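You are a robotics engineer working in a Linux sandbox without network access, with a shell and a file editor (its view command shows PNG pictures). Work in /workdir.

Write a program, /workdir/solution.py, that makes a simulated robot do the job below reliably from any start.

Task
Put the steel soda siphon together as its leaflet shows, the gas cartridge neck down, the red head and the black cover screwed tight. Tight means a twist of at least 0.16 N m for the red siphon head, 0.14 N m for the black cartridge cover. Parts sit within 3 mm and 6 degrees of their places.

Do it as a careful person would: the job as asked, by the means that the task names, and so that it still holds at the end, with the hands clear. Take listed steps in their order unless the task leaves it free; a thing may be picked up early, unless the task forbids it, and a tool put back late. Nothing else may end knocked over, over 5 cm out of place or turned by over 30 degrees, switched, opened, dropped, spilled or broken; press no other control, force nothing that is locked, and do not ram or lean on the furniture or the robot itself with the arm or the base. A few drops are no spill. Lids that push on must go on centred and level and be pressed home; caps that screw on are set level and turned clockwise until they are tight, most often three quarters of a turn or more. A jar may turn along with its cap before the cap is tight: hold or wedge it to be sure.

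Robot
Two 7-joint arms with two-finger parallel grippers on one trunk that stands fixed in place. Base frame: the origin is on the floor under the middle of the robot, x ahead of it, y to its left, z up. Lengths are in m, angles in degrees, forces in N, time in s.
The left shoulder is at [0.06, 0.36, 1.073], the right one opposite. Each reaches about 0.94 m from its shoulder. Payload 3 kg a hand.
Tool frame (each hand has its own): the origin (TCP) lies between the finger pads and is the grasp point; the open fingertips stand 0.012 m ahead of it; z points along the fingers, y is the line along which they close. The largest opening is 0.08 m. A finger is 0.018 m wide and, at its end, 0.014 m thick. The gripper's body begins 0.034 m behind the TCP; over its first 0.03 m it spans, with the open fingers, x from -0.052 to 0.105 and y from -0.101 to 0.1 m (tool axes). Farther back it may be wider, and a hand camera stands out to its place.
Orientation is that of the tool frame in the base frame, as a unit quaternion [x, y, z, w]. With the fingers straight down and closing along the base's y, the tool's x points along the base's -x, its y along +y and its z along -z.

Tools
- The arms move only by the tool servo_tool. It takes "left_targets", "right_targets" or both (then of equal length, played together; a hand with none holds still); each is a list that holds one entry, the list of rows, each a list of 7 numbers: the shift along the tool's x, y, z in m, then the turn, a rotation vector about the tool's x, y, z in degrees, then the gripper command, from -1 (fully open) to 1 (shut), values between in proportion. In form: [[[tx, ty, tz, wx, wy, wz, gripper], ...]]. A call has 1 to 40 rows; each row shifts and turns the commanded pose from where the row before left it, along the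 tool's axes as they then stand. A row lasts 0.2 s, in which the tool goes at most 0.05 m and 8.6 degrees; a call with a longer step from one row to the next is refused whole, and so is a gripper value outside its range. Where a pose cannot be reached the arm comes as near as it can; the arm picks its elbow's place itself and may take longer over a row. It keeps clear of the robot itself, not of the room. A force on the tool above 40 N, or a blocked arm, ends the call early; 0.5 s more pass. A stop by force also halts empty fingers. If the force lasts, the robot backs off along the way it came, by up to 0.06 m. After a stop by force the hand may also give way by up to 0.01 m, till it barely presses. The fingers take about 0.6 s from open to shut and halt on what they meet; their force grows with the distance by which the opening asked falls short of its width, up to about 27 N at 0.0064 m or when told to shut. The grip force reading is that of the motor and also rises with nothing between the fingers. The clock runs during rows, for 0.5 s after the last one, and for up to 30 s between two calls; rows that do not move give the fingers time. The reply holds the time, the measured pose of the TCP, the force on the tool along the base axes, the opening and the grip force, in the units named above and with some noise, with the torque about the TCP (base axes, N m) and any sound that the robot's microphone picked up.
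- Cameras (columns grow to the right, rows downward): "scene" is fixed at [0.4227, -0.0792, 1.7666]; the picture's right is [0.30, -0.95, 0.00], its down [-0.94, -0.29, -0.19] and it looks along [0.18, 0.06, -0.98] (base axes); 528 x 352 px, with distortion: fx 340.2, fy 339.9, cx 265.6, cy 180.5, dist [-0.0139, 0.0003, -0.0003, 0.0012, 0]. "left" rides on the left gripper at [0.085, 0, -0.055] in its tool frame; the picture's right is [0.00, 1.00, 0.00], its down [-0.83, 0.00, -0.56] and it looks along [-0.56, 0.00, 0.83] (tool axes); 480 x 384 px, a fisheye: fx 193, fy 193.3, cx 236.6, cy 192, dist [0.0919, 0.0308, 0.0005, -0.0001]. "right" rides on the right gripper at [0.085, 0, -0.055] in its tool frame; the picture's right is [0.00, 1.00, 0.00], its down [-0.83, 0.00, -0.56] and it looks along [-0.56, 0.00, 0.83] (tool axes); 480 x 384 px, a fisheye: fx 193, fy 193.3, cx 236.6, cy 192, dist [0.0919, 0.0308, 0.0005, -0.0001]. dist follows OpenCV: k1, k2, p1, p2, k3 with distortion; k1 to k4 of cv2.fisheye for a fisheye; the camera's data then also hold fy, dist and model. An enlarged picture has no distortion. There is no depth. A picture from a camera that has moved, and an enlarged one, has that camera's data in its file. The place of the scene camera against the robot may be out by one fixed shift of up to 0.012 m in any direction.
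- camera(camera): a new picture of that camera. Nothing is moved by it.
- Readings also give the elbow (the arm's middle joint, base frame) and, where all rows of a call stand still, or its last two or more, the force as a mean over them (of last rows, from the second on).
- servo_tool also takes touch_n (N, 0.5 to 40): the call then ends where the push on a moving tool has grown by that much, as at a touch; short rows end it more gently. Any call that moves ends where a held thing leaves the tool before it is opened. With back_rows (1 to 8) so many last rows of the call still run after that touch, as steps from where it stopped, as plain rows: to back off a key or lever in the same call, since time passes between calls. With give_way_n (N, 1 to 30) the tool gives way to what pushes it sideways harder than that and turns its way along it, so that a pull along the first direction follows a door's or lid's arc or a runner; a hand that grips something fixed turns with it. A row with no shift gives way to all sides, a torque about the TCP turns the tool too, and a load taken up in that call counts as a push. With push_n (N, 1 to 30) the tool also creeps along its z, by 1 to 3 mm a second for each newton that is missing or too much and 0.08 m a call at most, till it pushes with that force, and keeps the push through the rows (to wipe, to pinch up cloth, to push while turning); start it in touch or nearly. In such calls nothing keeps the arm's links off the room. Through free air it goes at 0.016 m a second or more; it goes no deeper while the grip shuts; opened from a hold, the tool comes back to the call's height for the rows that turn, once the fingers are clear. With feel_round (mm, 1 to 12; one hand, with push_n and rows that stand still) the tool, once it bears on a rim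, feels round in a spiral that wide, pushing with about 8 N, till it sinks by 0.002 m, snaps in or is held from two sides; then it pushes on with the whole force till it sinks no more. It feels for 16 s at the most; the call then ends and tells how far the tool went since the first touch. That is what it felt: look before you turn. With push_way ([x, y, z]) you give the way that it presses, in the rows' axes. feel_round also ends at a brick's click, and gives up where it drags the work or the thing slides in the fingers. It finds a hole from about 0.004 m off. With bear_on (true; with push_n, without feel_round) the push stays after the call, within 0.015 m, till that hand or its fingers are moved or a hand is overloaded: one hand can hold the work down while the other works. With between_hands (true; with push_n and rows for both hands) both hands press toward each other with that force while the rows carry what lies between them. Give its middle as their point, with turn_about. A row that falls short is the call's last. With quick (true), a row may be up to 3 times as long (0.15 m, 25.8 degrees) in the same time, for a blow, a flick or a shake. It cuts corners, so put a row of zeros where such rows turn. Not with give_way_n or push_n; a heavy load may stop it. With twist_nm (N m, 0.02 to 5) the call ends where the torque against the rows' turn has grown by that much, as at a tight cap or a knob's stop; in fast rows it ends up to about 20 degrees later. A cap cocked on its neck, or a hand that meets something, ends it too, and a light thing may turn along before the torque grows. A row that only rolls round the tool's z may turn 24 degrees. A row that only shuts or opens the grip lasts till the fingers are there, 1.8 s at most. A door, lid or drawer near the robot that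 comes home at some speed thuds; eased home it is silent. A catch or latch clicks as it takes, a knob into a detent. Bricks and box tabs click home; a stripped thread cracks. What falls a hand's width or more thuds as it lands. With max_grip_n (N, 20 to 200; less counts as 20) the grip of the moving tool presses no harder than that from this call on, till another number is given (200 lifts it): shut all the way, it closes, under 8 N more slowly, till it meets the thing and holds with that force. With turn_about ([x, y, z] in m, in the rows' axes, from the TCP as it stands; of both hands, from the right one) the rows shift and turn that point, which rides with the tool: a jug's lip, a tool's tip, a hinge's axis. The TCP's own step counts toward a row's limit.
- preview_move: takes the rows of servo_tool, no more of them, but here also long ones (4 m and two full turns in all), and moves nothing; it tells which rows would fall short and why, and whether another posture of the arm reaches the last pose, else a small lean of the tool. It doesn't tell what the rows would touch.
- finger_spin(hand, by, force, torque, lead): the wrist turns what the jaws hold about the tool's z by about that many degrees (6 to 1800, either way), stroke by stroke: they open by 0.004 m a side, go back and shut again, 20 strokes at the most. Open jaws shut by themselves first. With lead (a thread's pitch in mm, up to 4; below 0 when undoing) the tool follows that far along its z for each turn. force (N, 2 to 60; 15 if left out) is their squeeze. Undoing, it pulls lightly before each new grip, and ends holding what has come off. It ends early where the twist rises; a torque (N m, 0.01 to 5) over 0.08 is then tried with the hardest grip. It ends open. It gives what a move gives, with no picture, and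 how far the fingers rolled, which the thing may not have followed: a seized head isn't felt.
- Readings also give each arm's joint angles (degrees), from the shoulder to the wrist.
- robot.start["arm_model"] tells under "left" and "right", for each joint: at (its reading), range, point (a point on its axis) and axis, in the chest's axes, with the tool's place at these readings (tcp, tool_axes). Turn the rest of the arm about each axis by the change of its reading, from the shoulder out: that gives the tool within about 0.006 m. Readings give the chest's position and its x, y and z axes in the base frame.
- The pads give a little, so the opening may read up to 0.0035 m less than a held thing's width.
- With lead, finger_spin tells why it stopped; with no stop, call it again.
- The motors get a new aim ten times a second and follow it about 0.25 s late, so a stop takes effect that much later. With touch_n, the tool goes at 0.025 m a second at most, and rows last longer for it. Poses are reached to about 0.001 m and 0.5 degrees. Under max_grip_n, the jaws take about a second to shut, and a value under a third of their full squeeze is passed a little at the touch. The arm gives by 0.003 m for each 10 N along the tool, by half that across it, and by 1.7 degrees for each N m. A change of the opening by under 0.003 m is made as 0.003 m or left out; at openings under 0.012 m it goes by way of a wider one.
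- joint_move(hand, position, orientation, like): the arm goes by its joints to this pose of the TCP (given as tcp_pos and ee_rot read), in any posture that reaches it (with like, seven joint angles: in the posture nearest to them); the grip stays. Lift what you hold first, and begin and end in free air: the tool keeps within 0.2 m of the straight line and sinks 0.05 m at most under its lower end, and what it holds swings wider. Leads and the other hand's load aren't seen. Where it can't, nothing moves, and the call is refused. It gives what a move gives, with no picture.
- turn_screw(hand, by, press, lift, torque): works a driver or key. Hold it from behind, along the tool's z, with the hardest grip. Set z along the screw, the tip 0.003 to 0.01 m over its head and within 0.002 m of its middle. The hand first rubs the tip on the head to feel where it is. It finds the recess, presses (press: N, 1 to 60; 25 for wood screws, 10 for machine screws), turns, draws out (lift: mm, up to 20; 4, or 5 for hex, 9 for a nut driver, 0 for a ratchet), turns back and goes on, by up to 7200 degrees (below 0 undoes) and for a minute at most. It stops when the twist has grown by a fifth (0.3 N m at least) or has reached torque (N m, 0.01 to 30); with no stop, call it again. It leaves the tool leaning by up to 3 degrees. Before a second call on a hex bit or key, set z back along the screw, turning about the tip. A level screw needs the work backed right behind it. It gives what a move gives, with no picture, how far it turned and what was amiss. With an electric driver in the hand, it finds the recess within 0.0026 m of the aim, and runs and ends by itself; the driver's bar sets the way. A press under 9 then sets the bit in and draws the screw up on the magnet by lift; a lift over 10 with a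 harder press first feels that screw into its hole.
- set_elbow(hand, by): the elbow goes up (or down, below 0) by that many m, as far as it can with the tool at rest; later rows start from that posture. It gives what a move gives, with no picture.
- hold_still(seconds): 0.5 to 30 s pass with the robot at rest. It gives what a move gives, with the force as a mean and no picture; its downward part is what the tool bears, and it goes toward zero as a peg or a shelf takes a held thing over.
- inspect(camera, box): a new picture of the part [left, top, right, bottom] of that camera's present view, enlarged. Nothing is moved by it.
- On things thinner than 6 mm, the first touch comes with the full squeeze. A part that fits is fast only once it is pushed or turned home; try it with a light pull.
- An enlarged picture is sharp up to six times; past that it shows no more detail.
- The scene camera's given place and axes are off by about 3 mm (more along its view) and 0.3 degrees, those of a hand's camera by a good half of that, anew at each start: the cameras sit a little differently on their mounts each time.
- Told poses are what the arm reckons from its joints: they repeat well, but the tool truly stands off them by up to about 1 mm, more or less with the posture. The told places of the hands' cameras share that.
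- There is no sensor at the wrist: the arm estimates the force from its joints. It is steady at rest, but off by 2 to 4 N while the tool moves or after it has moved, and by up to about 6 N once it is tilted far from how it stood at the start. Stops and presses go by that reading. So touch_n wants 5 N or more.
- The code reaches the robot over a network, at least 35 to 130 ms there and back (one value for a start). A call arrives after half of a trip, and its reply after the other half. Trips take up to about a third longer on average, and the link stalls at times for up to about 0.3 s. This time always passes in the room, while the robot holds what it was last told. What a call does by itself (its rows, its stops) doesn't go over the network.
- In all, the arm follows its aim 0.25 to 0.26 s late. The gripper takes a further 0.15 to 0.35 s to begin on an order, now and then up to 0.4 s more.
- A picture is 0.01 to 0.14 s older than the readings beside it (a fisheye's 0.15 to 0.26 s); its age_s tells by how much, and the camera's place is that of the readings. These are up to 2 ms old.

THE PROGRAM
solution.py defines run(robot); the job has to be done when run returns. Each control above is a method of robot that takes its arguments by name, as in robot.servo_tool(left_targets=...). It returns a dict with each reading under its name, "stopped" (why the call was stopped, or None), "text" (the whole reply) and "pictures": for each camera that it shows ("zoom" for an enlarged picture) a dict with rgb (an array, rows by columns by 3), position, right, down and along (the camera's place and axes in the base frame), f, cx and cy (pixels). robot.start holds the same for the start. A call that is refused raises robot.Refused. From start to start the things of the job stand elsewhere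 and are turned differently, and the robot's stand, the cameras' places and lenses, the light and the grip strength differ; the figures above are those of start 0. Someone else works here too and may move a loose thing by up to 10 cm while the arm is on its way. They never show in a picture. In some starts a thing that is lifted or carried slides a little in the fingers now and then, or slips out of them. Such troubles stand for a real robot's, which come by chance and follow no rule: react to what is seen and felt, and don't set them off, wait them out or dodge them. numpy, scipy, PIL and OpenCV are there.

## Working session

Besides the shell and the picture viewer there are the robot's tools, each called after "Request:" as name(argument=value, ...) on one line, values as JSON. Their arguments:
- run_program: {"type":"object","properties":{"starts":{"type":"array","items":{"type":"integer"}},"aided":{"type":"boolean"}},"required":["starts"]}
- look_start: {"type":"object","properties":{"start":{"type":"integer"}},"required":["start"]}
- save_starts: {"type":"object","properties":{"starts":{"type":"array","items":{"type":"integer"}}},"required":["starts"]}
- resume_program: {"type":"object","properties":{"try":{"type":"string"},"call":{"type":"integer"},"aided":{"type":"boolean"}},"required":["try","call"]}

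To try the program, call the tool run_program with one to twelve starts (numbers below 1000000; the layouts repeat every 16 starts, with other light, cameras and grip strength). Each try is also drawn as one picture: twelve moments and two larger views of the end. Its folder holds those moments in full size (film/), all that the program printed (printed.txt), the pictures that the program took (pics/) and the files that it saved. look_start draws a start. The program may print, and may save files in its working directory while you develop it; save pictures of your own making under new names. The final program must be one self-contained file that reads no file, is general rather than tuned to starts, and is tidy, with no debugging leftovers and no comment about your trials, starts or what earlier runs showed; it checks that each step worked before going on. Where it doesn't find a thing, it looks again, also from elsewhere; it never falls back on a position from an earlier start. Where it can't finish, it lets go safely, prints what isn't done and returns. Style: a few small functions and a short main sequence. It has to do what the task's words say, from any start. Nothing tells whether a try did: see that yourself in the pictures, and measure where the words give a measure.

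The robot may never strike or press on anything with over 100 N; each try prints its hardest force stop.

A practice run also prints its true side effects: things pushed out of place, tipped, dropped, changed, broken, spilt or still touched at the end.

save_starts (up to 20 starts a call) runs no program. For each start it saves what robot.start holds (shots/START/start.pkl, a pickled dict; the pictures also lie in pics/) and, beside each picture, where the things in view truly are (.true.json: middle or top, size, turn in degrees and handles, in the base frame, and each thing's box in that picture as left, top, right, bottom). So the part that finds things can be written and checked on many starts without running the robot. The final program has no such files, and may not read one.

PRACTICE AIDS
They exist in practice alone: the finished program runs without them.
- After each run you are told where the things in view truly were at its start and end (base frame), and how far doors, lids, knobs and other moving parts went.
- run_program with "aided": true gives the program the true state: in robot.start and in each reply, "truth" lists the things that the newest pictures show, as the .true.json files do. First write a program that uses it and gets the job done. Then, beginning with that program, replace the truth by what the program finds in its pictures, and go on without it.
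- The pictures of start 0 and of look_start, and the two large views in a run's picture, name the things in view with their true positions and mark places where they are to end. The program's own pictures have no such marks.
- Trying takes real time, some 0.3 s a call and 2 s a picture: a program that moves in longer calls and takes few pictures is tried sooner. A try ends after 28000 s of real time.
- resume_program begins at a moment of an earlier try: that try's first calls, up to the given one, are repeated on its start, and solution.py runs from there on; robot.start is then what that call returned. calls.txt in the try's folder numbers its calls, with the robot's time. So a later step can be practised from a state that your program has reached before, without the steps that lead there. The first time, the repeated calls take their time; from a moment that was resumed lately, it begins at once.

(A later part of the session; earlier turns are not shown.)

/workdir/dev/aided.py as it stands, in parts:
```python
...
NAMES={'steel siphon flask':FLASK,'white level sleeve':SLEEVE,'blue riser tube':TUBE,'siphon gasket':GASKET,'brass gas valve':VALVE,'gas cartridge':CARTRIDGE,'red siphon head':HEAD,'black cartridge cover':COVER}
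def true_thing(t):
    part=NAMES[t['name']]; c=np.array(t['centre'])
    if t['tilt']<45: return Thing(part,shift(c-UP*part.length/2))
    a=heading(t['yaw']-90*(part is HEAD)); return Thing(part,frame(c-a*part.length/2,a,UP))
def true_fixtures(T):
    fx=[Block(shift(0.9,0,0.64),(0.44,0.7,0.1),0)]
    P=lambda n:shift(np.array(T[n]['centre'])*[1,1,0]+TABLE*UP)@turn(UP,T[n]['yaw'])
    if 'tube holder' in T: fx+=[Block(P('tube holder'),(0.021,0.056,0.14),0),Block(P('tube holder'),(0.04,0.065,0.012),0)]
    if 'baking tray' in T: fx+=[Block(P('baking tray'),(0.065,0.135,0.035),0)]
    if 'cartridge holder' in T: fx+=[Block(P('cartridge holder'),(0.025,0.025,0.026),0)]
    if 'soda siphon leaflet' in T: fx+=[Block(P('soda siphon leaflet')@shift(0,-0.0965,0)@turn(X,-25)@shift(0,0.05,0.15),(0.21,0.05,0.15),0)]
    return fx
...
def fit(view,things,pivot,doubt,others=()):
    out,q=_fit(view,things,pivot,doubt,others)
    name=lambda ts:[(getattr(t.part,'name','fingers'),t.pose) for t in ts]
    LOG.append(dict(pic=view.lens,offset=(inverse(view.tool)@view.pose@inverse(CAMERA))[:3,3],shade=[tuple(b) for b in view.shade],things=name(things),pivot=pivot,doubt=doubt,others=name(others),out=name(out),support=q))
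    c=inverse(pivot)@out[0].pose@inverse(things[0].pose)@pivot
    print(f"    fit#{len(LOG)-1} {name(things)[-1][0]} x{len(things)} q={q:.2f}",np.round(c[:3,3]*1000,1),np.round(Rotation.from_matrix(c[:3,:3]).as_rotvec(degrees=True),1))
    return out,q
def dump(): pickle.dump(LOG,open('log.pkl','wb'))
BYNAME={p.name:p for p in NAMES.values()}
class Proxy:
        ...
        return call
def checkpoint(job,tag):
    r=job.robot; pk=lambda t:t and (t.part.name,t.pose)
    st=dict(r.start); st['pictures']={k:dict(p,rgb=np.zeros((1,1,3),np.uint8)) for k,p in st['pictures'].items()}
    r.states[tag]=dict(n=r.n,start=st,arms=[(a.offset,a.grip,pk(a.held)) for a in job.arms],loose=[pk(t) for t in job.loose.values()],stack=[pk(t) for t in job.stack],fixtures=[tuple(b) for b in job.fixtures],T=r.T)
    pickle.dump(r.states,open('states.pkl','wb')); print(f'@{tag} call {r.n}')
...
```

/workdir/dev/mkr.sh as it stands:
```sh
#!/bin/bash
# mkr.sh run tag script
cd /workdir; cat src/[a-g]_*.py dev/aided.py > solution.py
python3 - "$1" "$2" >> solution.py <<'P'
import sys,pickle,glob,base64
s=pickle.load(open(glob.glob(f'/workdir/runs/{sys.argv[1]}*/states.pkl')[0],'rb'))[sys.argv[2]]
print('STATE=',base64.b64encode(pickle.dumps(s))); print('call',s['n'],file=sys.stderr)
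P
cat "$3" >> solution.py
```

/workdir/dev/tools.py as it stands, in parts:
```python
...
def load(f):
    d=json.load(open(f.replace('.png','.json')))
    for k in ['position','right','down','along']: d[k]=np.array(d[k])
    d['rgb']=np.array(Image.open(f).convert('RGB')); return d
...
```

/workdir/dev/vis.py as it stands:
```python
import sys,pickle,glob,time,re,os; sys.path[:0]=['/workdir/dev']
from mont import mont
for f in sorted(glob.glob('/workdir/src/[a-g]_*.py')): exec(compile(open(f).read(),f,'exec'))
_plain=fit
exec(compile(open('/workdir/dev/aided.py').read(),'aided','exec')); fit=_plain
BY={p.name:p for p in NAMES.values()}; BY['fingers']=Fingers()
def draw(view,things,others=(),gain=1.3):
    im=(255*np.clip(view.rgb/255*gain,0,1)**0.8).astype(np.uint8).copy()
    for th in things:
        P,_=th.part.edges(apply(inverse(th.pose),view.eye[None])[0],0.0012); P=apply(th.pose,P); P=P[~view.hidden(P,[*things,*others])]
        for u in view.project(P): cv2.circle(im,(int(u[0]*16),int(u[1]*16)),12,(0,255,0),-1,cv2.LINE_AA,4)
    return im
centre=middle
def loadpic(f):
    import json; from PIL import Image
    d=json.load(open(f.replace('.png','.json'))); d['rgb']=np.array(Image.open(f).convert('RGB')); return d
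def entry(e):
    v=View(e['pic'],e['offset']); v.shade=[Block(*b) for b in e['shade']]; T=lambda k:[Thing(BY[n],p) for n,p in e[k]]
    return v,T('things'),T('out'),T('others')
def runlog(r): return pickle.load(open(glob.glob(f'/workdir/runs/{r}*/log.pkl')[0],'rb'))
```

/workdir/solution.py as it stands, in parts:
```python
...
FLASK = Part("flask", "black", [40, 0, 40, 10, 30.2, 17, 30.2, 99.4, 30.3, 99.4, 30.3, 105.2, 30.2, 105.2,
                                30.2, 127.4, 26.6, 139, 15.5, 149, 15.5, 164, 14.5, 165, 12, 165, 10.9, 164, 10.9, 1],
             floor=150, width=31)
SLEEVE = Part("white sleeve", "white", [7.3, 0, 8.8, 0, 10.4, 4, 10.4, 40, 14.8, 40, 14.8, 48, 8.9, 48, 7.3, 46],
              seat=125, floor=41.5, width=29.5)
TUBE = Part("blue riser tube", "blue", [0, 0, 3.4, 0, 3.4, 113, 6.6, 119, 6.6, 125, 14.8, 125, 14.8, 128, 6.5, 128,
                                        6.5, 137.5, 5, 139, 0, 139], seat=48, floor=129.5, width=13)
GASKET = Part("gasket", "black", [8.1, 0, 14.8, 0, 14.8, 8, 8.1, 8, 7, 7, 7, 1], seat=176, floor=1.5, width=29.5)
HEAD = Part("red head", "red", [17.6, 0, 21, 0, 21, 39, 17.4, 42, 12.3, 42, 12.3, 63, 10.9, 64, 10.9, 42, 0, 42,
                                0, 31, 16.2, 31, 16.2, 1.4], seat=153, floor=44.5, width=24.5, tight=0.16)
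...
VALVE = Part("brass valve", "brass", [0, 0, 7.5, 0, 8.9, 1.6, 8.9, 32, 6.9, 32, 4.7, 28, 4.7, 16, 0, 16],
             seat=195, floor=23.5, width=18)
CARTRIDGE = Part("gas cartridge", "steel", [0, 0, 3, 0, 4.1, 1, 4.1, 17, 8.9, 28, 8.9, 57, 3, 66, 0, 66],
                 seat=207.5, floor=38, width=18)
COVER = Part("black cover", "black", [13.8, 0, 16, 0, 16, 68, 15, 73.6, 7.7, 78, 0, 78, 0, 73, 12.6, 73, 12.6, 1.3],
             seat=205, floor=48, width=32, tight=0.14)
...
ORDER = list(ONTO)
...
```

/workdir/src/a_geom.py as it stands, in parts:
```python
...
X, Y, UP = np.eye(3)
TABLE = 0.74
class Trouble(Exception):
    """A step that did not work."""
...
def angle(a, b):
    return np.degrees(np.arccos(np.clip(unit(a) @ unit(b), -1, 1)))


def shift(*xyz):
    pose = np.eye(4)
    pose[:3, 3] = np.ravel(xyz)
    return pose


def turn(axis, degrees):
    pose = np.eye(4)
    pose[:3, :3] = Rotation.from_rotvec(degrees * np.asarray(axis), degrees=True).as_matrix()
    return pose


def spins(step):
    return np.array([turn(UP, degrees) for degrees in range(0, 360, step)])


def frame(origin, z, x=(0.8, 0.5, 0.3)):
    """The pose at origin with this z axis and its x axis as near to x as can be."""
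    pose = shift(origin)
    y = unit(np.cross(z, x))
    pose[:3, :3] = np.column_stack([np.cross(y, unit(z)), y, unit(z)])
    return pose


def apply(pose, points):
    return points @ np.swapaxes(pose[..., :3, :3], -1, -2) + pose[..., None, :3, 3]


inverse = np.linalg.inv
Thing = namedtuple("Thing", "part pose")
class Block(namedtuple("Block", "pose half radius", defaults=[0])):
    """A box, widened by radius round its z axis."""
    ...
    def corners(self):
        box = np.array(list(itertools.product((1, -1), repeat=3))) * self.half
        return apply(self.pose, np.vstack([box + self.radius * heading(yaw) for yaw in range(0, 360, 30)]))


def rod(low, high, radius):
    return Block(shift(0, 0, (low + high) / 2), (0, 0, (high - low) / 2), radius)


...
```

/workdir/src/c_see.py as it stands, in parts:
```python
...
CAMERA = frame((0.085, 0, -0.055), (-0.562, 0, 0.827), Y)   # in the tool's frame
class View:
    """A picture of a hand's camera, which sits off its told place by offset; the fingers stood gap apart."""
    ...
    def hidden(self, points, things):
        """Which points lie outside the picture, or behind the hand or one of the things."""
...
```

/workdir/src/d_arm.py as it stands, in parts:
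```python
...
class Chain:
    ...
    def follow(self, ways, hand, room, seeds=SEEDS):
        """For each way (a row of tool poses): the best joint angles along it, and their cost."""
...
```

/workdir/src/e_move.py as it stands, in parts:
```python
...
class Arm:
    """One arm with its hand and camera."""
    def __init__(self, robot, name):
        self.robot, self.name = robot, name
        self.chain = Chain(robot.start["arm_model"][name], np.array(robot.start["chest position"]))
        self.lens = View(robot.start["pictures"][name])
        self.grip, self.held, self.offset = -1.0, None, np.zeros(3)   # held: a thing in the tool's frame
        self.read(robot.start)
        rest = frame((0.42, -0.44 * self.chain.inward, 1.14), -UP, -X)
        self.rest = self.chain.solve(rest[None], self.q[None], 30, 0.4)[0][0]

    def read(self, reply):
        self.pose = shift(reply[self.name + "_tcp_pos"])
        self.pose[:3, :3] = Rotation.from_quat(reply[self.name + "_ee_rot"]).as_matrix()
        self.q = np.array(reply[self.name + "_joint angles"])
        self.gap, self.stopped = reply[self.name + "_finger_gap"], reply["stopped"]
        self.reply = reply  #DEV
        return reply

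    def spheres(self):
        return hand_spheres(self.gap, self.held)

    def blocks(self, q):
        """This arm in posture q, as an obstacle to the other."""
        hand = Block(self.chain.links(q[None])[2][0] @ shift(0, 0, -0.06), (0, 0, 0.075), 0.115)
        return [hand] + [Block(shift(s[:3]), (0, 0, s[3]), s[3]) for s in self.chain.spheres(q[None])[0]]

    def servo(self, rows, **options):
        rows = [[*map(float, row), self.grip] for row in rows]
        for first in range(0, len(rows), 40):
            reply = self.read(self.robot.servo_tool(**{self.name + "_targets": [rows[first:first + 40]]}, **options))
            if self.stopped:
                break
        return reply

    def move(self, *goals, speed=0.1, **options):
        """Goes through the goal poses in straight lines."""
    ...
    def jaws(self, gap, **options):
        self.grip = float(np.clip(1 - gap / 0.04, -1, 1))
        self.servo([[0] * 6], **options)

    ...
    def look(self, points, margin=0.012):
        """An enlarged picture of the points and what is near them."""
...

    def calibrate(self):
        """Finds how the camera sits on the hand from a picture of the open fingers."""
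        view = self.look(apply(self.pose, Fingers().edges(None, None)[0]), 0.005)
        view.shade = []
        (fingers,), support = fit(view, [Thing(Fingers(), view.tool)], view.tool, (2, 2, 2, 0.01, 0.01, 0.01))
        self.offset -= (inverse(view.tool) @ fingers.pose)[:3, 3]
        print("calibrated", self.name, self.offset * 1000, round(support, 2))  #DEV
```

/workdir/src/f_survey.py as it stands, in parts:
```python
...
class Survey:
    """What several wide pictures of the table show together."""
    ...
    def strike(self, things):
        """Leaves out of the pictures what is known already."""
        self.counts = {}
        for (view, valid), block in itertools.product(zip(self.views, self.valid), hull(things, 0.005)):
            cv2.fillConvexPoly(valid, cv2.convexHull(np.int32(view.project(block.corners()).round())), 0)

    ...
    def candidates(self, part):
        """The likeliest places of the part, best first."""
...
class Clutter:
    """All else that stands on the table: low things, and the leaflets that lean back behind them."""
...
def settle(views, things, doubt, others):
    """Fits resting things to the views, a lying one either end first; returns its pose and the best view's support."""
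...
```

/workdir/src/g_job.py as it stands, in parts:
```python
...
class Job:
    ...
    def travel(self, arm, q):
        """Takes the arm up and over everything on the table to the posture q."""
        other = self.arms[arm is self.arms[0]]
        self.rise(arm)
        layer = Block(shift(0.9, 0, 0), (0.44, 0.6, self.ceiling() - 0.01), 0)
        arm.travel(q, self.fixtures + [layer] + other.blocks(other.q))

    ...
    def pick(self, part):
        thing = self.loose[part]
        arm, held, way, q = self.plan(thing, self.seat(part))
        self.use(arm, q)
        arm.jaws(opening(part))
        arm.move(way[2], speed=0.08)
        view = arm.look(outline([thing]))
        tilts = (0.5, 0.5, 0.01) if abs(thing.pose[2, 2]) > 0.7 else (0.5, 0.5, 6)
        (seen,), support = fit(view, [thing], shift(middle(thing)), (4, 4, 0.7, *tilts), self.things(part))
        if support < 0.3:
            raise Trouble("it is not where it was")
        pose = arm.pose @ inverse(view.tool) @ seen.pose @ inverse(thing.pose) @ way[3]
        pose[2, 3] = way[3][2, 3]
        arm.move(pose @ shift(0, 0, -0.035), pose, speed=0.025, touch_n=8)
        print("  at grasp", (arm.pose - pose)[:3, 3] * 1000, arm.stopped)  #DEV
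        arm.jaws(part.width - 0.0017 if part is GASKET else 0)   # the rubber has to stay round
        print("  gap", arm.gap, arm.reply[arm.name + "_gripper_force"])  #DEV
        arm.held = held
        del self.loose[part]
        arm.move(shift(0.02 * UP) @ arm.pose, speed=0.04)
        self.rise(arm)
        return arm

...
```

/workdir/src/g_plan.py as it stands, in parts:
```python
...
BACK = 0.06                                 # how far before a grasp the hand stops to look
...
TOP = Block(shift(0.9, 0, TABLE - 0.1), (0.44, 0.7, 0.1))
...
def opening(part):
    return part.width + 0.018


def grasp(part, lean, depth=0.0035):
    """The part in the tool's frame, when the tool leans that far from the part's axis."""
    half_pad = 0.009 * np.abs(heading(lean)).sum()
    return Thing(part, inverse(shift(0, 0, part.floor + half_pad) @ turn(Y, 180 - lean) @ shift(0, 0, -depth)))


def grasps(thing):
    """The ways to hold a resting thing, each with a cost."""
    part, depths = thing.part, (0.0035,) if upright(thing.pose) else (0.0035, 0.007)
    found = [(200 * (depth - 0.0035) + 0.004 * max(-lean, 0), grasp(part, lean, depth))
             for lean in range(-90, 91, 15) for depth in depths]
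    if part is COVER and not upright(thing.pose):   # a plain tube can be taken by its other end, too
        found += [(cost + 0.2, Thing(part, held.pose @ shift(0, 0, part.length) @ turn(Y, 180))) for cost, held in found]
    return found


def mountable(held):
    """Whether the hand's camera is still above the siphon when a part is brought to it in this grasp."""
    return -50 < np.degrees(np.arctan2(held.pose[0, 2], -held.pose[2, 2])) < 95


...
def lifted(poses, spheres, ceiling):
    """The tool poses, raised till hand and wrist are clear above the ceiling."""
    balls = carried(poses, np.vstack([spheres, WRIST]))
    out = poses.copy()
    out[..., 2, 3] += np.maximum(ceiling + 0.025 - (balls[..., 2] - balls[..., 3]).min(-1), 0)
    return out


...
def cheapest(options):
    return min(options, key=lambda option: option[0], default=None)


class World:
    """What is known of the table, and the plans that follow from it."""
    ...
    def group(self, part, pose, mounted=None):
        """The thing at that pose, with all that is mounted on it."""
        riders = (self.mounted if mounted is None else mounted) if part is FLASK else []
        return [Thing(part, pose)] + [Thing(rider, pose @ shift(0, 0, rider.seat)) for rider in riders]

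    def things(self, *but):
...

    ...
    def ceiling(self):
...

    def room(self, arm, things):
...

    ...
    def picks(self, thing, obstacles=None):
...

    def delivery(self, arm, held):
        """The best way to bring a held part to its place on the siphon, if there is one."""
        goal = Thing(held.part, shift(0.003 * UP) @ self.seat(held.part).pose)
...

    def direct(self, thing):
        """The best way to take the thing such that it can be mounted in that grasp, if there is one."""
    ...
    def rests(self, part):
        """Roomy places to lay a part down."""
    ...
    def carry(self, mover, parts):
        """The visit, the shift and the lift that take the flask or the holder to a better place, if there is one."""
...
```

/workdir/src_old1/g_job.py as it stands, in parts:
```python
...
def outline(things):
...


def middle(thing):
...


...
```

```bash
cd /workdir && mv src/g_job.py src_old1/g_job_b.py && python3 - <<'E'
s=open('src/g_plan.py').read()
s=s.replace("0.004 * max(-lean, 0)","0.005 * max(lean - 30, 0)")
s=s.replace('''    """Whether the hand's camera is still above the siphon when a part is brought to it in this grasp."""
    return -50 < np''','''    """Whether the hand's camera can still look down on the siphon when a part is brought to it in this grasp."""
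    return -68 < np''').replace("-held.pose[2, 2])) < 95","-held.pose[2, 2])) < 98")
open('src/g_plan.py','w').write(s)
s=open('src/e_move.py').read()
s=s.replace('''        self.read(robot.start)
''','''        self.other = None
        self.read(robot.start)
''')
s=s.replace('''    def calibrate(self):''','''    def load(self, tool):
        return [Thing(self.held.part, tool @ self.held.pose)] if self.held else []

    def aligned(self, goal):
        """The tool pose nearest to the present one that has the held part's axis and lower end at the goal."""
        now = self.pose @ self.held.pose
        return frame(goal[:3, 3], goal[:3, 2], now[:3, 0]) @ inverse(self.held.pose)

    def push(self, force):
        self.servo([[0] * 6] * 8, push_n=force)

    def spare_turn(self):
        """How far the wrist may still turn, clockwise and anticlockwise."""
        return np.array(self.reply[self.name + " joints allow a turn about the tool's z of"], float)

    def calibrate(self):''')
s=s.replace("        self.reply = reply  #DEV\n","        self.reply = reply\n")
open('src/e_move.py','w').write(s)
E
cat > src/h_job.py <<'E'


# ---------------------------------------------------------------- the job

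class Job:
    """The robot's work: looking, moving and the steps of the leaflet."""

    def __init__(self, robot):
        self.robot = robot
        self.arms = left, right = Arm(robot, "left"), Arm(robot, "right")
        left.other, right.other = right, left
        self.world = World(self.arms)
        self.surveys = 0

    # moving about

    def rise(self, arm):
        high = lifted(arm.pose, arm.spheres(), self.world.ceiling())
        if high[2, 3] - arm.pose[2, 3] > 0.01:
            arm.move(high, speed=0.08)

    def travel(self, arm, q):
        """Takes the arm up and over everything on the table to the posture q."""
        self.rise(arm)
        layer = Block(shift(0.9, 0, 0), (0.44, 0.6, self.world.ceiling() - 0.01))
        arm.travel(q, [layer, self.world.clutter, *arm.other.blocks(arm.other.q)])

    def park(self, arm):
        if np.abs(arm.q - arm.rest).max() > 12:
            self.travel(arm, arm.rest)

    def approach(self, visit):
        """Brings the open hand to where it looks at the thing."""
        self.park(visit.arm.other)
        self.travel(visit.arm, visit.path[0])
        visit.arm.jaws(opening(visit.held.part))
        visit.arm.move(visit.way[2], speed=0.08)
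        return visit.arm

    # looking

    def lookout(self, arm, x, y):
        eye, aim = np.array([x, 0.03 - y * arm.chain.inward, 1.14]), (0.71, 0.03 - 0.05 * arm.chain.inward, TABLE)
        poses = frame(eye, aim - eye) @ spins(20) @ turn(Y, 14) @ shift(-CAMERA[:3, 3])
        poses = lifted(poses, arm.spheres(), self.world.ceiling() + 0.02)
        paths, costs = arm.chain.follow(poses[:, None], arm.spheres(), [TOP, self.world.clutter, *arm.other.blocks(arm.other.q)])
        if costs.min() < np.inf:
            self.travel(arm, paths[costs.argmin(), 0])
        if not arm.held:
            arm.jaws(0.08)
        arm.read(self.robot.hold_still(seconds=0.5))
        return View(self.robot.camera(camera=arm.name)["pictures"][arm.name], arm.offset, arm.gap)

    def find(self, survey, part, known):
        """The first of the survey's candidates that enlarged pictures bear out."""
        for thing in survey.candidates(part):
            if part is HOLDER:
                return thing.pose
            views = [arm.look(outline([thing]), 0.02) for arm in self.arms]
            pose, support = settle(views, self.world.group(*thing), 5, known)
            print("  find", part.name, round(survey.score, 2), round(support, 2))  #DEV
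            if support > 0.5:
                return pose

    def survey(self):
        """Finds the flask, the holder and all loose parts; each time from other lookouts."""
        world, held = self.world, [arm.held.part for arm in self.arms if arm.held]
        arms = sorted(self.arms, key=lambda arm: abs(arm.pose[1, 3]))
        aside = (0.2, 0.25, 0.18)[self.surveys % 3]
        views = [self.lookout(arm, x, aside) for x in (0.56, 0.86)[::(-1) ** self.surveys] for arm in arms]
        self.surveys += 1
        survey, places, known = Survey(views), {}, []
        for part in (HOLDER, SLEEVE, TUBE, FLASK, HEAD, COVER, VALVE, GASKET, CARTRIDGE):
            if part not in world.mounted + held:
                if (pose := self.find(survey, part, known)) is None:
                    raise Trouble(f"the {part.name} is not to be seen")
                places[part] = pose
                known += world.group(part, pose)
                survey.strike(known if FLASK in places else [])
        world.places, world.clutter = places, Clutter(survey)
        surveyed(self, survey)  #DEV

    def see_load(self, arm):
        """Looks how the part sits in the hand."""
        view = arm.look(outline(arm.load(arm.pose)), 0.008)
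        for slack in (1, 2.5):
            (seen,), support = fit(view, arm.load(view.tool), view.tool, (2.5 * slack, 0.4, 2.5 * slack, 1, 4 * slack, 1))
            if support > 0.4:
                arm.held = Thing(seen.part, inverse(view.tool) @ seen.pose)
                return
        raise Trouble(f"the {arm.held.part.name} does not sit in the hand as it should")

    def summit(self):
        """The siphon as it stands, and its uppermost stretch."""
        siphon = self.world.group(FLASK, self.world.places[FLASK])
        top = outline(siphon)[:, 2].max() - TABLE
        return siphon, rod(top - 0.035, top, 0.018)._replace(pose=siphon[0].pose @ shift(0, 0, top - 0.0175))

    def vantage(self, arm):
        """The nearest pose from which the camera looks past its load at the top of the siphon."""
        siphon, summit = self.summit()
        rim = apply(summit.pose, 0.012 * spins(20)[:, :3, 0] + 0.0185 * UP)
        steps = np.array(list(itertools.product(*[np.arange(-0.12, 0.121, 0.03)] * 2, (0, 0.03, 0.06))))
        poses = np.array([shift(step) @ arm.pose for step in steps])
        costs = arm.chain.follow(poses[:, None], arm.spheres(), self.world.room(arm, self.world.things()), arm.q[None])[1]
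        for k in np.flatnonzero(costs < np.inf):
            view = View(arm.lens.lens, arm.offset, arm.gap, poses[k])
            ray = summit.pose[:3, 3] - view.eye
            costs[k] = (0.1 * costs[k] + 3 * view.hidden(np.vstack([rim, summit.corners()]), arm.load(poses[k])).mean()
                        + np.linalg.norm(steps[k]) + 4 * (ray @ ray) / max(-ray[2], 0.001) + (angle(ray, view.pose[:3, 2]) / 60) ** 4)
        print("  vantage", steps[costs.argmin()], round(costs.min(), 2))  #DEV
        return poses[costs.argmin()]

    def see_siphon(self, arm):
        """Looks where the siphon stands, in this arm's own reckoning."""
        siphon, summit = self.summit()
        view = arm.look(summit.corners(), 0.01)
        seen, support = fit(view, siphon, summit.pose, (4, 4, 0.7, 0.01, 0.01, 0.01), arm.load(view.tool))
        if support < 0.35:
            raise Trouble("the siphon is not where it was")
        self.world.places[FLASK] = shift(*(arm.pose @ inverse(view.tool) @ seen[0].pose)[:2, 3], TABLE)

    # taking and setting down

    def grip(self, arm, part):
        arm.jaws(part.width - 0.0017 if part is GASKET else 0)   # the rubber has to stay round
        print("  gap", arm.gap, arm.reply[arm.name + "_gripper_force"])  #DEV
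        if not -0.005 < arm.gap - part.width < 0.003:
            raise Trouble(f"the fingers did not close on the {part.name}")

    def reach(self, arm, pose):
        """Feels its way from the look to a grasp pose."""
        arm.move(pose @ shift(0, 0, -0.035), pose, speed=0.025, touch_n=8)
        if np.linalg.norm(arm.pose[:3, 3] - pose[:3, 3]) > 0.004:
            raise Trouble("the fingers met something on the way")

    def take(self, visit):
        """Goes to a resting thing, looks at it closely and grips it."""
        arm, part, pose = self.approach(visit), visit.held.part, visit.way[3]
        if part in self.world.mounted or part is FLASK:
            before = self.world.places[FLASK]
            self.see_siphon(arm)
            pose = shift((self.world.places[FLASK] - before)[:3, 3]) @ pose
        elif part is not HOLDER:
            thing = Thing(part, self.world.places[part])
            view = arm.look(outline([thing]))
            seen, support = settle([view], [thing], 4, self.world.things(part))
            if support < 0.45 or seen[:3, 2] @ thing.pose[:3, 2] < 0:
                raise Trouble(f"the {part.name} is not where it was")
            pose = shift(arm.pose[:3, 3] - view.tool[:3, 3]) @ seen @ inverse(thing.pose) @ pose
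        self.reach(arm, pose)
        self.grip(arm, part)
        return arm

    def pick(self, visit):
        arm = self.take(visit)
        arm.held = visit.held
        del self.world.places[arm.held.part]
        arm.move(shift(0.02 * UP) @ arm.pose, speed=0.04)
        self.rise(arm)
        self.see_load(arm)
        return arm

    def lower(self, arm, pose):
        """Feels its way down to just below the pose; returns how far above it the hand has stopped."""
        start = arm.pose[2, 3] - pose[2, 3]
        for height in np.linspace(start, -0.004, int(start / 0.06) + 2)[1:]:
            arm.move(shift(height * UP) @ pose, speed=0.02, touch_n=7)
            if arm.stopped:
                break
        return arm.pose[2, 3] - pose[2, 3]

    def release(self, arm, part):
        arm.jaws(opening(part))
        arm.held = None
        arm.move(arm.pose @ shift(0, 0, -BACK), speed=0.05)

    def put_down(self, arm):
        """Lays the held part on the table, if it can where it is easily taken up again."""
        part, options = arm.held.part, []
        for rest in self.world.rests(part):
            if visit := cheapest(self.world.visits([arm], [(0, arm.held)], Thing(part, shift(0.002 * UP) @ rest.pose), self.world.things())):
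                onward = self.world.direct(rest)
                options.append((visit.cost + (onward.cost if onward else 20), visit, rest))
        if not options:
            raise Trouble(f"no room to lay the {part.name} down")
        cost, visit, rest = cheapest(options)
        print("  put down", middle(rest), rest.pose[:3, 2], round(cost, 2))  #DEV
        self.travel(arm, visit.path[-1])
        arm.move(shift(0.025 * UP) @ visit.way[3], speed=0.06)
        self.see_load(arm)
        self.lower(arm, arm.aligned(rest.pose))
        self.release(arm, part)
        self.world.places[part] = rest.pose

    def shove(self, mover):
        """Carries the flask or the holder low over the table to a better place, if there is one."""
        plan = self.world.carry(mover, [part for part in ORDER if part in self.world.places])
        if plan:
            visit, step, lift = plan
            print("shove", mover.name, visit.arm.name, step, lift, round(visit.cost, 2))  #DEV
            arm = self.take(visit)
            start = arm.pose
            arm.move(shift(lift * UP) @ start, speed=0.03)
            arm.move(shift(step + lift * UP) @ start, speed=0.05)
            self.lower(arm, shift(step) @ start)
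            self.world.places[mover] = shift(step) @ self.world.places[mover]
            self.release(arm, visit.held.part)
        return plan

    def fetch(self, part):
        """Takes the part in a grasp in which it can be mounted; for that it may have to move things about first."""
        world = self.world
        for _ in range(4):
            thing = Thing(part, world.places[part])
            if visit := world.direct(thing):
                print("fetch", part.name, visit.arm.name, "lean", round(-np.degrees(np.arctan2(visit.held.pose[0, 2], -visit.held.pose[2, 2]))), round(visit.cost, 2))  #DEV
                return self.pick(visit)
            if picks := world.picks(thing):
                print("aside", part.name, picks[0].arm.name, round(picks[0].cost, 2))  #DEV
                self.put_down(self.pick(picks[0]))
            elif not (self.shove(HOLDER) or self.shove(FLASK)):
                break
        raise Trouble(f"no way to take the {part.name}")

    # the leaflet's steps

    def place(self, arm):
        """Sets the held part on the siphon."""
        part, world = arm.held.part, self.world
        if not (mountable(arm.held) and (visit := world.delivery(arm, arm.held))):
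            self.put_down(arm)
            raise Trouble(f"the {part.name} has to be taken afresh")
        self.park(arm.other)
        self.travel(arm, visit.path[-1])
        arm.move(self.vantage(arm), speed=0.08)
        self.see_siphon(arm)
        above = self.summit()[1].corners()[:, 2].max() - TABLE - part.seat + 0.012
        hover = arm.aligned(shift(above * UP) @ world.seat(part).pose)
        arm.move(shift(*hover[:2, 3] - arm.pose[:2, 3], 0) @ arm.pose, hover, speed=0.06)
        self.see_load(arm)
        pose = arm.aligned(world.seat(part).pose)
        arm.move(shift((above - 0.005) * UP) @ pose, speed=0.02)
        high = self.lower(arm, pose)
        print("  set at", round(high * 1000, 1), (arm.pose - pose)[:2, 3] * 1000, bool(arm.stopped))  #DEV
        if high > part.play + 0.002:
            raise Trouble(f"the {part.name} does not go in")
        self.release(arm, part)
        world.mounted.append(part)
        return max(high, 0)

    def over(self, part, high):
        """Brings a hand straight over the part on the siphon and looks at it; returns the arm and the part's pose."""
        seat = self.world.seat(part)
        thing = Thing(part, shift(high * UP) @ seat.pose)
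        visits = self.world.visits(self.arms, [(0, grasp(part, 0))], thing, self.world.things(part))
        if not visits:
            raise Trouble(f"the {part.name} is out of reach")
        arm = self.approach(min(visits, key=lambda v: v.cost + np.abs(v.path[0] - v.arm.q).max() / 150))
        view = arm.look(apply(thing.pose, np.outer([max(part.length - 0.04, 0), part.length], UP)), part.radius + 0.006)
        (seen,), support = fit(view, [thing], shift(middle(thing)), (2.5, 2.5, 2.5, 0.7, 0.7, 0.01), self.world.things(part))
        if support < 0.3:
            raise Trouble(f"the {part.name} is not where it was set")
        top = apply(arm.pose @ inverse(view.tool) @ seen.pose, np.array([[0, 0, part.length]]))[0]
        self.world.places[FLASK] = shift(*top[:2], TABLE)
        return arm, top[2] - part.length - seat.pose[2, 3]

    def plumb(self, arm, height):
        """The pose with the tool straight down over the siphon, at this height over the table."""
        return frame(self.world.places[FLASK][:3, 3] + height * UP, -UP, arm.pose[:3, 0])

    def screw(self, arm, part, high):
        """Turns the part clockwise stroke by stroke, pressing down so that the flask stays still, till it is tight."""
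        hold = part.seat + part.floor + 0.0145
        stops = 0
        for _ in range(12):
            arm.servo([[0, 0, 0, 0, 0, -18]] * int(max(arm.spare_turn()[1] - 25, 18) / 18))
            self.reach(arm, self.plumb(arm, hold + high))
            self.grip(arm, part)
            arm.push(25)
            start, spare = arm.pose[2, 3], arm.spare_turn()[0]
            arm.servo([[0, 0, 0, 0, 0, 9]] * int(min(spare - 20, 290) / 9), push_n=25, twist_nm=0.28)
            sunk, turned = start - arm.pose[2, 3], spare - arm.spare_turn()[0]
            print("  stroke", round(turned), round(sunk * 1000, 1), arm.reply[arm.name + "_torque"][2], arm.stopped and arm.stopped[:90])  #DEV
            stops = stops + 1 if arm.stopped or sunk < 0.0005 * turned / 360 else 0
            high -= sunk
            arm.push(1)
            arm.jaws(0.05)
            arm.move(self.plumb(arm, hold + high + 0.035), speed=0.05)
            if stops == 2:
                return
        raise Trouble(f"the {part.name} does not get tight")

    def press(self, arm, part, high):
        """Presses the part home with the fingertips, and feels whether it sits at its height."""
        home = self.plumb(arm, part.seat + part.length + 0.012)
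        arm.move(shift((high + 0.015) * UP) @ home, speed=0.05)
        arm.jaws(part.span)
        self.lower(arm, home)
        for force in (15, 28, 30):
            arm.push(force)
            high = arm.pose[2, 3] - home[2, 3]
            print("  press", force, round(high * 1000, 1), arm.reply[arm.name + "_force"])  #DEV
            if force > 15 and high < 0.001:
                break
        arm.push(1)
        arm.move(shift(0.04 * UP) @ home, speed=0.05)
        if abs(high) > 0.0028:
            raise Trouble(f"the {part.name} sits {1000 * high:.0f} mm off its height")

    def mount(self, part):
        high = part.play / 2
        if part not in self.world.mounted:
            high = self.place(next((arm for arm in self.arms if arm.held), None) or self.fetch(part))
            checkpoint(self, "set " + part.name)  #DEV
        arm, high = self.over(part, high)
        if part.tight:
            self.screw(arm, part, high)
        self.press(arm, part, 0 if part.tight else high)
E
python3 - <<'E'
s=open('/workdir/dev/aided.py').read()
a=s.index('def checkpoint(')
s=s[:a]+'''def pack(job):
    w=job.world; pk=lambda t:t and (t.part.name,t.pose); c=w.clutter
    return dict(arms=[(a.offset,a.grip,pk(a.held)) for a in job.arms],places={p.name:q for p,q in w.places.items()},mounted=[p.name for p in w.mounted],clutter=(np.packbits(c.table),np.uint8(np.round(c.heights*900))) if isinstance(c,Clutter) else None,surveys=job.surveys)
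def unpack(job,s):
    un=lambda t:t and Thing(BYNAME[t[0]],t[1]); w=job.world
    for a,(o,g,h) in zip(job.arms,s['arms']): a.offset,a.grip,a.held=o,g,un(h)
    w.places={BYNAME[n]:q for n,q in s['places'].items()}; w.mounted=[BYNAME[n] for n in s['mounted']]; job.surveys=s['surveys']
    if s['clutter']:
        c=w.clutter=Clutter.__new__(Clutter); c.heights=s['clutter'][1]/900; c.table=np.unpackbits(s['clutter'][0])[:c.heights.size].reshape(c.heights.shape)>0
        c.gaps=ndimage.distance_transform_edt(np.arange(0.002, 0.4, 2 * CELL) > c.heights[::2, ::2, None], 2 * CELL)
def checkpoint(job,tag):
    r=job.robot
    st=dict(r.start); st['pictures']={k:dict(p,rgb=np.zeros((1,1,3),np.uint8)) for k,p in st['pictures'].items()}
    r.states[tag]=dict(pack(job),n=r.n,start=st,T=dict(r.T))
    pickle.dump(r.states,open('states.pkl','wb')); print(f'@{tag} call {r.n}')
def restore(robot):
    import base64,zlib
    s=pickle.loads(zlib.decompress(base64.b64decode(STATE))); job=Job(Proxy(robot,s['start'],s['n'])); job.robot.T=s['T']
    r=job.robot.hold_still(seconds=0.5); unpack(job,s)
    for a in job.arms: a.read(r)
    return job
def errors(job):
    T=job.robot.T; out=''
    for n,p in NAMES.items():
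        if n in T and p in job.world.places:
            t,f=true_thing(T[n]),Thing(p,job.world.places[p]); out+=f" {p.name[-5:]} {np.linalg.norm(middle(t)-middle(f))*1000:.0f}/{angle(t.pose[:3,2],f.pose[:3,2]):.0f}"
    if 'tube holder' in T: out+=f" holder {np.linalg.norm(job.world.places[HOLDER][:2,3]-T['tube holder']['centre'][:2])*1000:.0f}"
    return out
def surveyed(job,survey):
    pickle.dump([dict(pic=v.lens,offset=(inverse(v.tool)@v.pose@inverse(CAMERA))[:3,3]) for v in survey.views],open(f'survey{job.surveys}.pkl','wb'))
    print('SURVEY errors',errors(job)); checkpoint(job,f'survey{job.surveys}')
def tell(job,*parts):
    job.robot.camera(camera='scene'); T=job.robot.T
    if T: print('   TRUE',*[f"{p.name[-6:]} {T[n]['centre']} yaw {T[n]['yaw']} tilt {T[n]['tilt']};" for n,p in NAMES.items() if p in parts and n in T])
'''
a=s.index('def true_fixtures'); b=s.index('LOG=[]')
s=s[:a]+s[b:]
s=s.replace("BYNAME={p.name:p for p in NAMES.values()}","BYNAME={p.name:p for p in [HOLDER,*NAMES.values()]}")
s=s.replace('''    print(f"    fit#''','''    if VERBOSE: print(f"    fit#''').replace("LOG=[]","LOG=[]; VERBOSE=False")
open('/workdir/dev/aided.py','w').write(s)
s=open('/workdir/dev/vis.py').read().replace("[a-g]_","[a-h]_").replace("for p in NAMES.values()}","for p in [HOLDER,*NAMES.values()]}")
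open('/workdir/dev/vis.py','w').write(s)
s=open('/workdir/dev/mkr.sh').read().replace("[a-g]_","[a-h]_").replace("glob,base64","glob,base64,zlib").replace("b64encode(pickle.dumps(s))","b64encode(zlib.compress(pickle.dumps(s)))")
open('/workdir/dev/mkr.sh','w').write(s)
E
cat > dev/m4.py <<'E'
def run(robot):
    job=Job(Proxy(robot))
    try:
        for a in job.arms: a.calibrate()
        job.survey()
    except Trouble as e: print('TROUBLE',e)
    finally: dump()
E
dev/mk.sh src/[a-h]_*.py dev/aided.py dev/m4.py; python3 -c "import solution"
```

```text
(no output)
```

Request:
run_program(starts=[32,33,34,35], aided=true)

```text
start 32: the program ran to its end; ended at 46 s after 56 calls; force stops 0; side effects: none; picture: runs/036_start32/film.png
truly, at the start (base frame, m): steel siphon flask middle [0.619, -0.069, 0.822], turned 106.0 degrees; white level sleeve middle [0.736, 0.046, 0.864], turned -88.0 degrees; blue riser tube middle [0.792, 0.048, 0.824], turned -88.0 degrees; siphon gasket middle [0.758, -0.229, 0.744], turned 133.0 degrees; brass gas valve middle [0.541, -0.176, 0.756], turned 177.0 degrees; gas cartridge middle [0.618, 0.142, 0.773], turned -106.0 degrees; red siphon head middle [0.788, -0.126, 0.76], turned 85.0 degrees; black cartridge cover middle [0.538, -0.056, 0.756], turned -92.0 degrees; cartridge holder middle [0.655, -0.165, 0.753], turned -90.0 degrees; tube holder middle [0.764, 0.047, 0.81], turned -88.0 degrees; empanada middle [0.68, 0.275, 0.759], turned -93.0 degrees; empanada middle [0.597, 0.275, 0.759], turned -86.0 degrees; baking tray middle [0.675, 0.275, 0.745], turned -90.0 degrees; empanada middle [0.763, 0.275, 0.759], turned -88.0 degrees; empanada box inner wall middle [0.675, 0.393,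 0.741], turned to 0.0 degrees (shut 90.0, open 0.0); soda siphon leaflet middle [0.987, 0.048, 0.873], turned -84.0 degrees
truly, at the end (base frame, m): steel siphon flask middle [0.619, -0.069, 0.822], turned 106.0 degrees; white level sleeve middle [0.736, 0.046, 0.864], turned -88.0 degrees; blue riser tube middle [0.792, 0.048, 0.824], turned -88.0 degrees; siphon gasket middle [0.758, -0.229, 0.744], turned 133.0 degrees; brass gas valve middle [0.541, -0.176, 0.756], turned 177.0 degrees; gas cartridge middle [0.618, 0.142, 0.773], turned -106.0 degrees; red siphon head middle [0.788, -0.126, 0.76], turned 85.0 degrees; black cartridge cover middle [0.538, -0.056, 0.756], turned -92.0 degrees; tube holder middle [0.764, 0.047, 0.81], turned -88.0 degrees; empanada middle [0.763, 0.275, 0.759], turned -88.0 degrees; empanada middle [0.68, 0.275, 0.759], turned -93.0 degrees; cartridge holder middle [0.655, -0.165, 0.753], turned -90.0 degrees; baking tray middle [0.675, 0.275, 0.745], turned -90.0 degrees; soda siphon leaflet middle [0.987, 0.048, 0.873], turned -84.0 degrees; empanada middle [0.597, 0.275, 0.759], turned -86.0 degrees; empanada box inner wall middle [0.675, 0.393, 0.741], turned to 0.0 degrees (shut 90.0, open 0.0)
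truly, parts that move: empanada box inner wall turns from 90 (shut) to 0 (open) degrees: 0 at the start, 0 to 0 on the way, 0 at the end; empanada box wall top turns from 90 (shut) to 0 (open) degrees: -0 at the start, -0 to -0 on the way, -0 at the end
calibrated left [ 2.07 -0.38 -3.96] 0.78
calibrated right [ 0.92 -0.09 -3.33] 0.86
  find white sleeve 0.74 0.86
  find blue riser tube 0.35 0.84
  find flask 0.21 0.75
  find red head 0.48 0.67
  find black cover 0.55 0.84
  find brass valve 0.41 0.82
  find gasket 0.46 0.78
  find gas cartridge 0.68 0.79
SURVEY errors  flask 3/0 leeve 1/0  tube 2/0 asket 3/0 valve 3/0 ridge 0/0  head 3/0 cover 17/166 holder 3
@survey1 call 56

start 33: the program ran to its end; ended at 49 s after 56 calls; force stops 0; side effects: none; picture: runs/036_start33/film.png
truly, at the start (base frame, m): steel siphon flask middle [0.741, 0.052, 0.822], turned -168.0 degrees; white level sleeve middle [0.758, 0.164, 0.864], turned -95.0 degrees; blue riser tube middle [0.814, 0.159, 0.824], turned -95.0 degrees; siphon gasket middle [0.743, 0.256, 0.744], turned 14.0 degrees; brass gas valve middle [0.631, -0.097, 0.756], turned 44.0 degrees; gas cartridge middle [0.886, 0.183, 0.773], turned 83.0 degrees; red siphon head middle [0.624, 0.079, 0.772], turned -74.0 degrees; black cartridge cover middle [0.878, 0.05, 0.756], turned 33.0 degrees; empanada middle [0.697, 0.375, 0.759], turned -86.0 degrees; cartridge holder middle [0.755, -0.065, 0.753], turned -90.0 degrees; empanada middle [0.78, 0.375, 0.759], turned -93.0 degrees; empanada box left front ear middle [0.646, 0.542, 0.741], turned to -0.0 degrees (shut 90.0, open 0.0); tube holder middle [0.786, 0.161, 0.81], turned -95.0 degrees; baking tray middle [0.775, 0.375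, 0.745], turned -90.0 degrees; empanada box inner wall middle [0.775, 0.493, 0.741], turned to 0.0 degrees (shut 90.0, open 0.0)
truly, at the end (base frame, m): steel siphon flask middle [0.741, 0.052, 0.822], turned -168.0 degrees; white level sleeve middle [0.758, 0.164, 0.864], turned -95.0 degrees; blue riser tube middle [0.814, 0.159, 0.824], turned -95.0 degrees; siphon gasket middle [0.743, 0.256, 0.744], turned 14.0 degrees; brass gas valve middle [0.631, -0.097, 0.756], turned 44.0 degrees; gas cartridge middle [0.886, 0.183, 0.773], turned 83.0 degrees; red siphon head middle [0.624, 0.079, 0.772], turned -74.0 degrees; black cartridge cover middle [0.878, 0.05, 0.756], turned 33.0 degrees; tube holder middle [0.786, 0.161, 0.81], turned -95.0 degrees; cartridge holder middle [0.755, -0.065, 0.753], turned -90.0 degrees; empanada middle [0.78, 0.375, 0.759], turned -93.0 degrees; empanada middle [0.697, 0.375, 0.759], turned -86.0 degrees; empanada middle [0.863, 0.375, 0.759], turned -88.0 degrees; baking tray middle [0.775, 0.375, 0.745], turned -90.0 degrees; soda siphon leaflet middle [1.081, 0.105, 0.873], turned -80.0 degrees
truly, parts that move: empanada box left front ear turns from 90 (shut) to 0 (open) degrees: -0 at the start, -0 to -0 on the way, -0 at the end; empanada box inner wall turns from 90 (shut) to 0 (open) degrees: 0 at the start, 0 to 0 on the way, 0 at the end
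calibrated left [-2.77  0.4   0.14] 0.78
calibrated right [0.84 2.02 0.71] 0.83
  find white sleeve 0.63 0.85
  find blue riser tube 0.29 0.86
  find flask 0.24 0.75
  find red head 0.28 0.65
  find black cover 0.62 0.73
  find brass valve 0.46 0.76
  find gasket 0.42 0.83
  find gas cartridge 0.51 0.68
SURVEY errors  flask 3/0 leeve 2/0  tube 2/0 asket 1/0 valve 3/0 ridge 2/0  head 2/0 cover 0/0 holder 4
@survey1 call 56

start 34: the program ran to its end; ended at 47 s after 56 calls; force stops 0; side effects: none; picture: runs/036_start34/film.png
truly, at the start (base frame, m): steel siphon flask middle [0.715, 0.042, 0.822], turned -87.0 degrees; white level sleeve middle [0.747, 0.194, 0.864], turned -105.0 degrees; blue riser tube middle [0.801, 0.179, 0.824], turned -105.0 degrees; siphon gasket middle [0.798, 0.075, 0.744], turned 173.0 degrees; brass gas valve middle [0.603, 0.257, 0.756], turned 75.0 degrees; gas cartridge middle [0.854, 0.07, 0.773], turned 26.0 degrees; red siphon head middle [0.605, 0.128, 0.76], turned -144.0 degrees; black cartridge cover middle [0.803, -0.068, 0.756], turned 179.0 degrees; cartridge holder middle [0.705, -0.065, 0.753], turned -90.0 degrees; empanada middle [0.647, 0.375, 0.759], turned -86.0 degrees; empanada box left front ear middle [0.596, 0.542, 0.741], turned to -0.0 degrees (shut 90.0, open 0.0); empanada middle [0.73, 0.375, 0.759], turned -93.0 degrees; baking tray middle [0.725, 0.375, 0.745], turned -90.0 degrees; empanada box inner wall middle [0.725, 0.493, 0.741], turned to 0.0 degrees (shut 90.0, open 0.0); empanada box wall top middle [0.725, 0.518, 0.741], turned to -0.0 degrees (shut 90.0, open 0.0); empanada box front wall middle [0.725, 0.544, 0.741], turned to -0.0 degrees (shut 90.0, open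 0.0)
truly, at the end (base frame, m): steel siphon flask middle [0.715, 0.042, 0.822], turned -87.0 degrees; white level sleeve middle [0.747, 0.194, 0.864], turned -105.0 degrees; blue riser tube middle [0.801, 0.179, 0.824], turned -105.0 degrees; siphon gasket middle [0.798, 0.075, 0.744], turned 173.0 degrees; brass gas valve middle [0.603, 0.257, 0.756], turned 75.0 degrees; gas cartridge middle [0.854, 0.07, 0.773], turned 26.0 degrees; red siphon head middle [0.605, 0.128, 0.76], turned -144.0 degrees; black cartridge cover middle [0.803, -0.068, 0.756], turned 179.0 degrees; tube holder middle [0.774, 0.187, 0.81], turned -105.0 degrees; cartridge holder middle [0.705, -0.065, 0.753], turned -90.0 degrees; soda siphon leaflet middle [1.008, 0.108, 0.873], turned -90.0 degrees; empanada middle [0.813, 0.375, 0.759], turned -88.0 degrees; empanada middle [0.73, 0.375, 0.759], turned -93.0 degrees; baking tray middle [0.725, 0.375, 0.745], turned -90.0 degrees; empanada middle [0.647, 0.375, 0.759], turned -86.0 degrees
truly, parts that move: empanada box left front ear turns from 90 (shut) to 0 (open) degrees: -0 at the start, -0 to -0 on the way, -0 at the end; empanada box inner wall turns from 90 (shut) to 0 (open) degrees: 0 at the start, 0 to 0 on the way, 0 at the end; empanada box wall top turns from 90 (shut) to 0 (open) degrees: -0 at the start, -0 to -0 on the way, -0 at the end; empanada box front wall turns from 90 (shut) to 0 (open) degrees: -0 at the start, -0 to -0 on the way, -0 at the end
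calibrated left [ 1.13  1.   -0.34] 0.85
calibrated right [-0.31  1.51  0.43] 0.83
  find white sleeve 0.66 0.88
  find blue riser tube 0.31 0.87
  find flask 0.24 0.75
  find red head 0.45 0.74
  find black cover 0.58 0.75
  find brass valve 0.49 0.83
  find gasket 0.39 0.79
  find gas cartridge 0.6 0.78
SURVEY errors  flask 2/0 leeve 2/0  tube 1/0 asket 1/0 valve 2/0 ridge 2/0  head 6/0 cover 3/0 holder 3
@survey1 call 56

start 35: the program ran to its end; ended at 47 s after 56 calls; force stops 0; side effects: none; picture: runs/036_start35/film.png
truly, at the start (base frame, m): steel siphon flask middle [0.677, 0.096, 0.822], turned 23.0 degrees; white level sleeve middle [0.733, 0.208, 0.864], turned -89.0 degrees; blue riser tube middle [0.789, 0.209, 0.824], turned -89.0 degrees; siphon gasket middle [0.751, -0.095, 0.744], turned -176.0 degrees; brass gas valve middle [0.811, 0.074, 0.756], turned 162.0 degrees; gas cartridge middle [0.783, 0.025, 0.773], turned 71.0 degrees; red siphon head middle [0.547, 0.13, 0.76], turned -171.0 degrees; black cartridge cover middle [0.605, 0.236, 0.756], turned 65.0 degrees; empanada middle [0.597, 0.425, 0.759], turned -86.0 degrees; empanada middle [0.68, 0.425, 0.759], turned -93.0 degrees; tube holder middle [0.761, 0.208, 0.81], turned -89.0 degrees; baking tray middle [0.675, 0.425, 0.745], turned -90.0 degrees; empanada middle [0.763, 0.425, 0.759], turned -88.0 degrees; cartridge holder middle [0.655, -0.015, 0.753], turned -90.0 degrees; empanada box inner wall middle [0.675, 0.543, 0.741], turned to 0.0 degrees (shut 90.0, open 0.0); empanada box wall top middle [0.675, 0.568, 0.741], turned to -0.0 degrees (shut 90.0, open 0.0)
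truly, at the end (base frame, m): steel siphon flask middle [0.677, 0.096, 0.822], turned 23.0 degrees; white level sleeve middle [0.733, 0.208, 0.864], turned -89.0 degrees; blue riser tube middle [0.789, 0.209, 0.824], turned -89.0 degrees; siphon gasket middle [0.751, -0.095, 0.744], turned -176.0 degrees; brass gas valve middle [0.811, 0.074, 0.756], turned 162.0 degrees; gas cartridge middle [0.783, 0.025, 0.773], turned 71.0 degrees; red siphon head middle [0.547, 0.13, 0.76], turned -171.0 degrees; black cartridge cover middle [0.605, 0.236, 0.756], turned 65.0 degrees; tube holder middle [0.761, 0.208, 0.81], turned -89.0 degrees; soda siphon leaflet middle [1.005, 0.131, 0.873], turned -104.0 degrees; cartridge holder middle [0.655, -0.015, 0.753], turned -90.0 degrees; empanada middle [0.763, 0.425, 0.759], turned -88.0 degrees; empanada middle [0.68, 0.425, 0.759], turned -93.0 degrees; baking tray middle [0.675, 0.425, 0.745], turned -90.0 degrees; empanada middle [0.597, 0.425, 0.759], turned -86.0 degrees
truly, parts that move: empanada box inner wall turns from 90 (shut) to 0 (open) degrees: 0 at the start, 0 to 0 on the way, 0 at the end; empanada box wall top turns from 90 (shut) to 0 (open) degrees: -0 at the start, -0 to -0 on the way, -0 at the end
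calibrated left [0.66 0.84 0.06] 0.75
calibrated right [ 0.29 -1.53  3.09] 0.82
  find white sleeve 0.66 0.91
  find blue riser tube 0.3 0.88
  find flask 0.23 0.75
  find red head 0.41 0.79
  find black cover 0.52 0.85
  find brass valve 0.59 0.8
  find gasket 0.54 0.91
  find gas cartridge 0.63 0.76
SURVEY errors  flask 2/0 leeve 1/0  tube 2/0 asket 1/0 valve 1/0 ridge 1/0  head 2/1 cover 1/1 holder 1
@survey1 call 56
```

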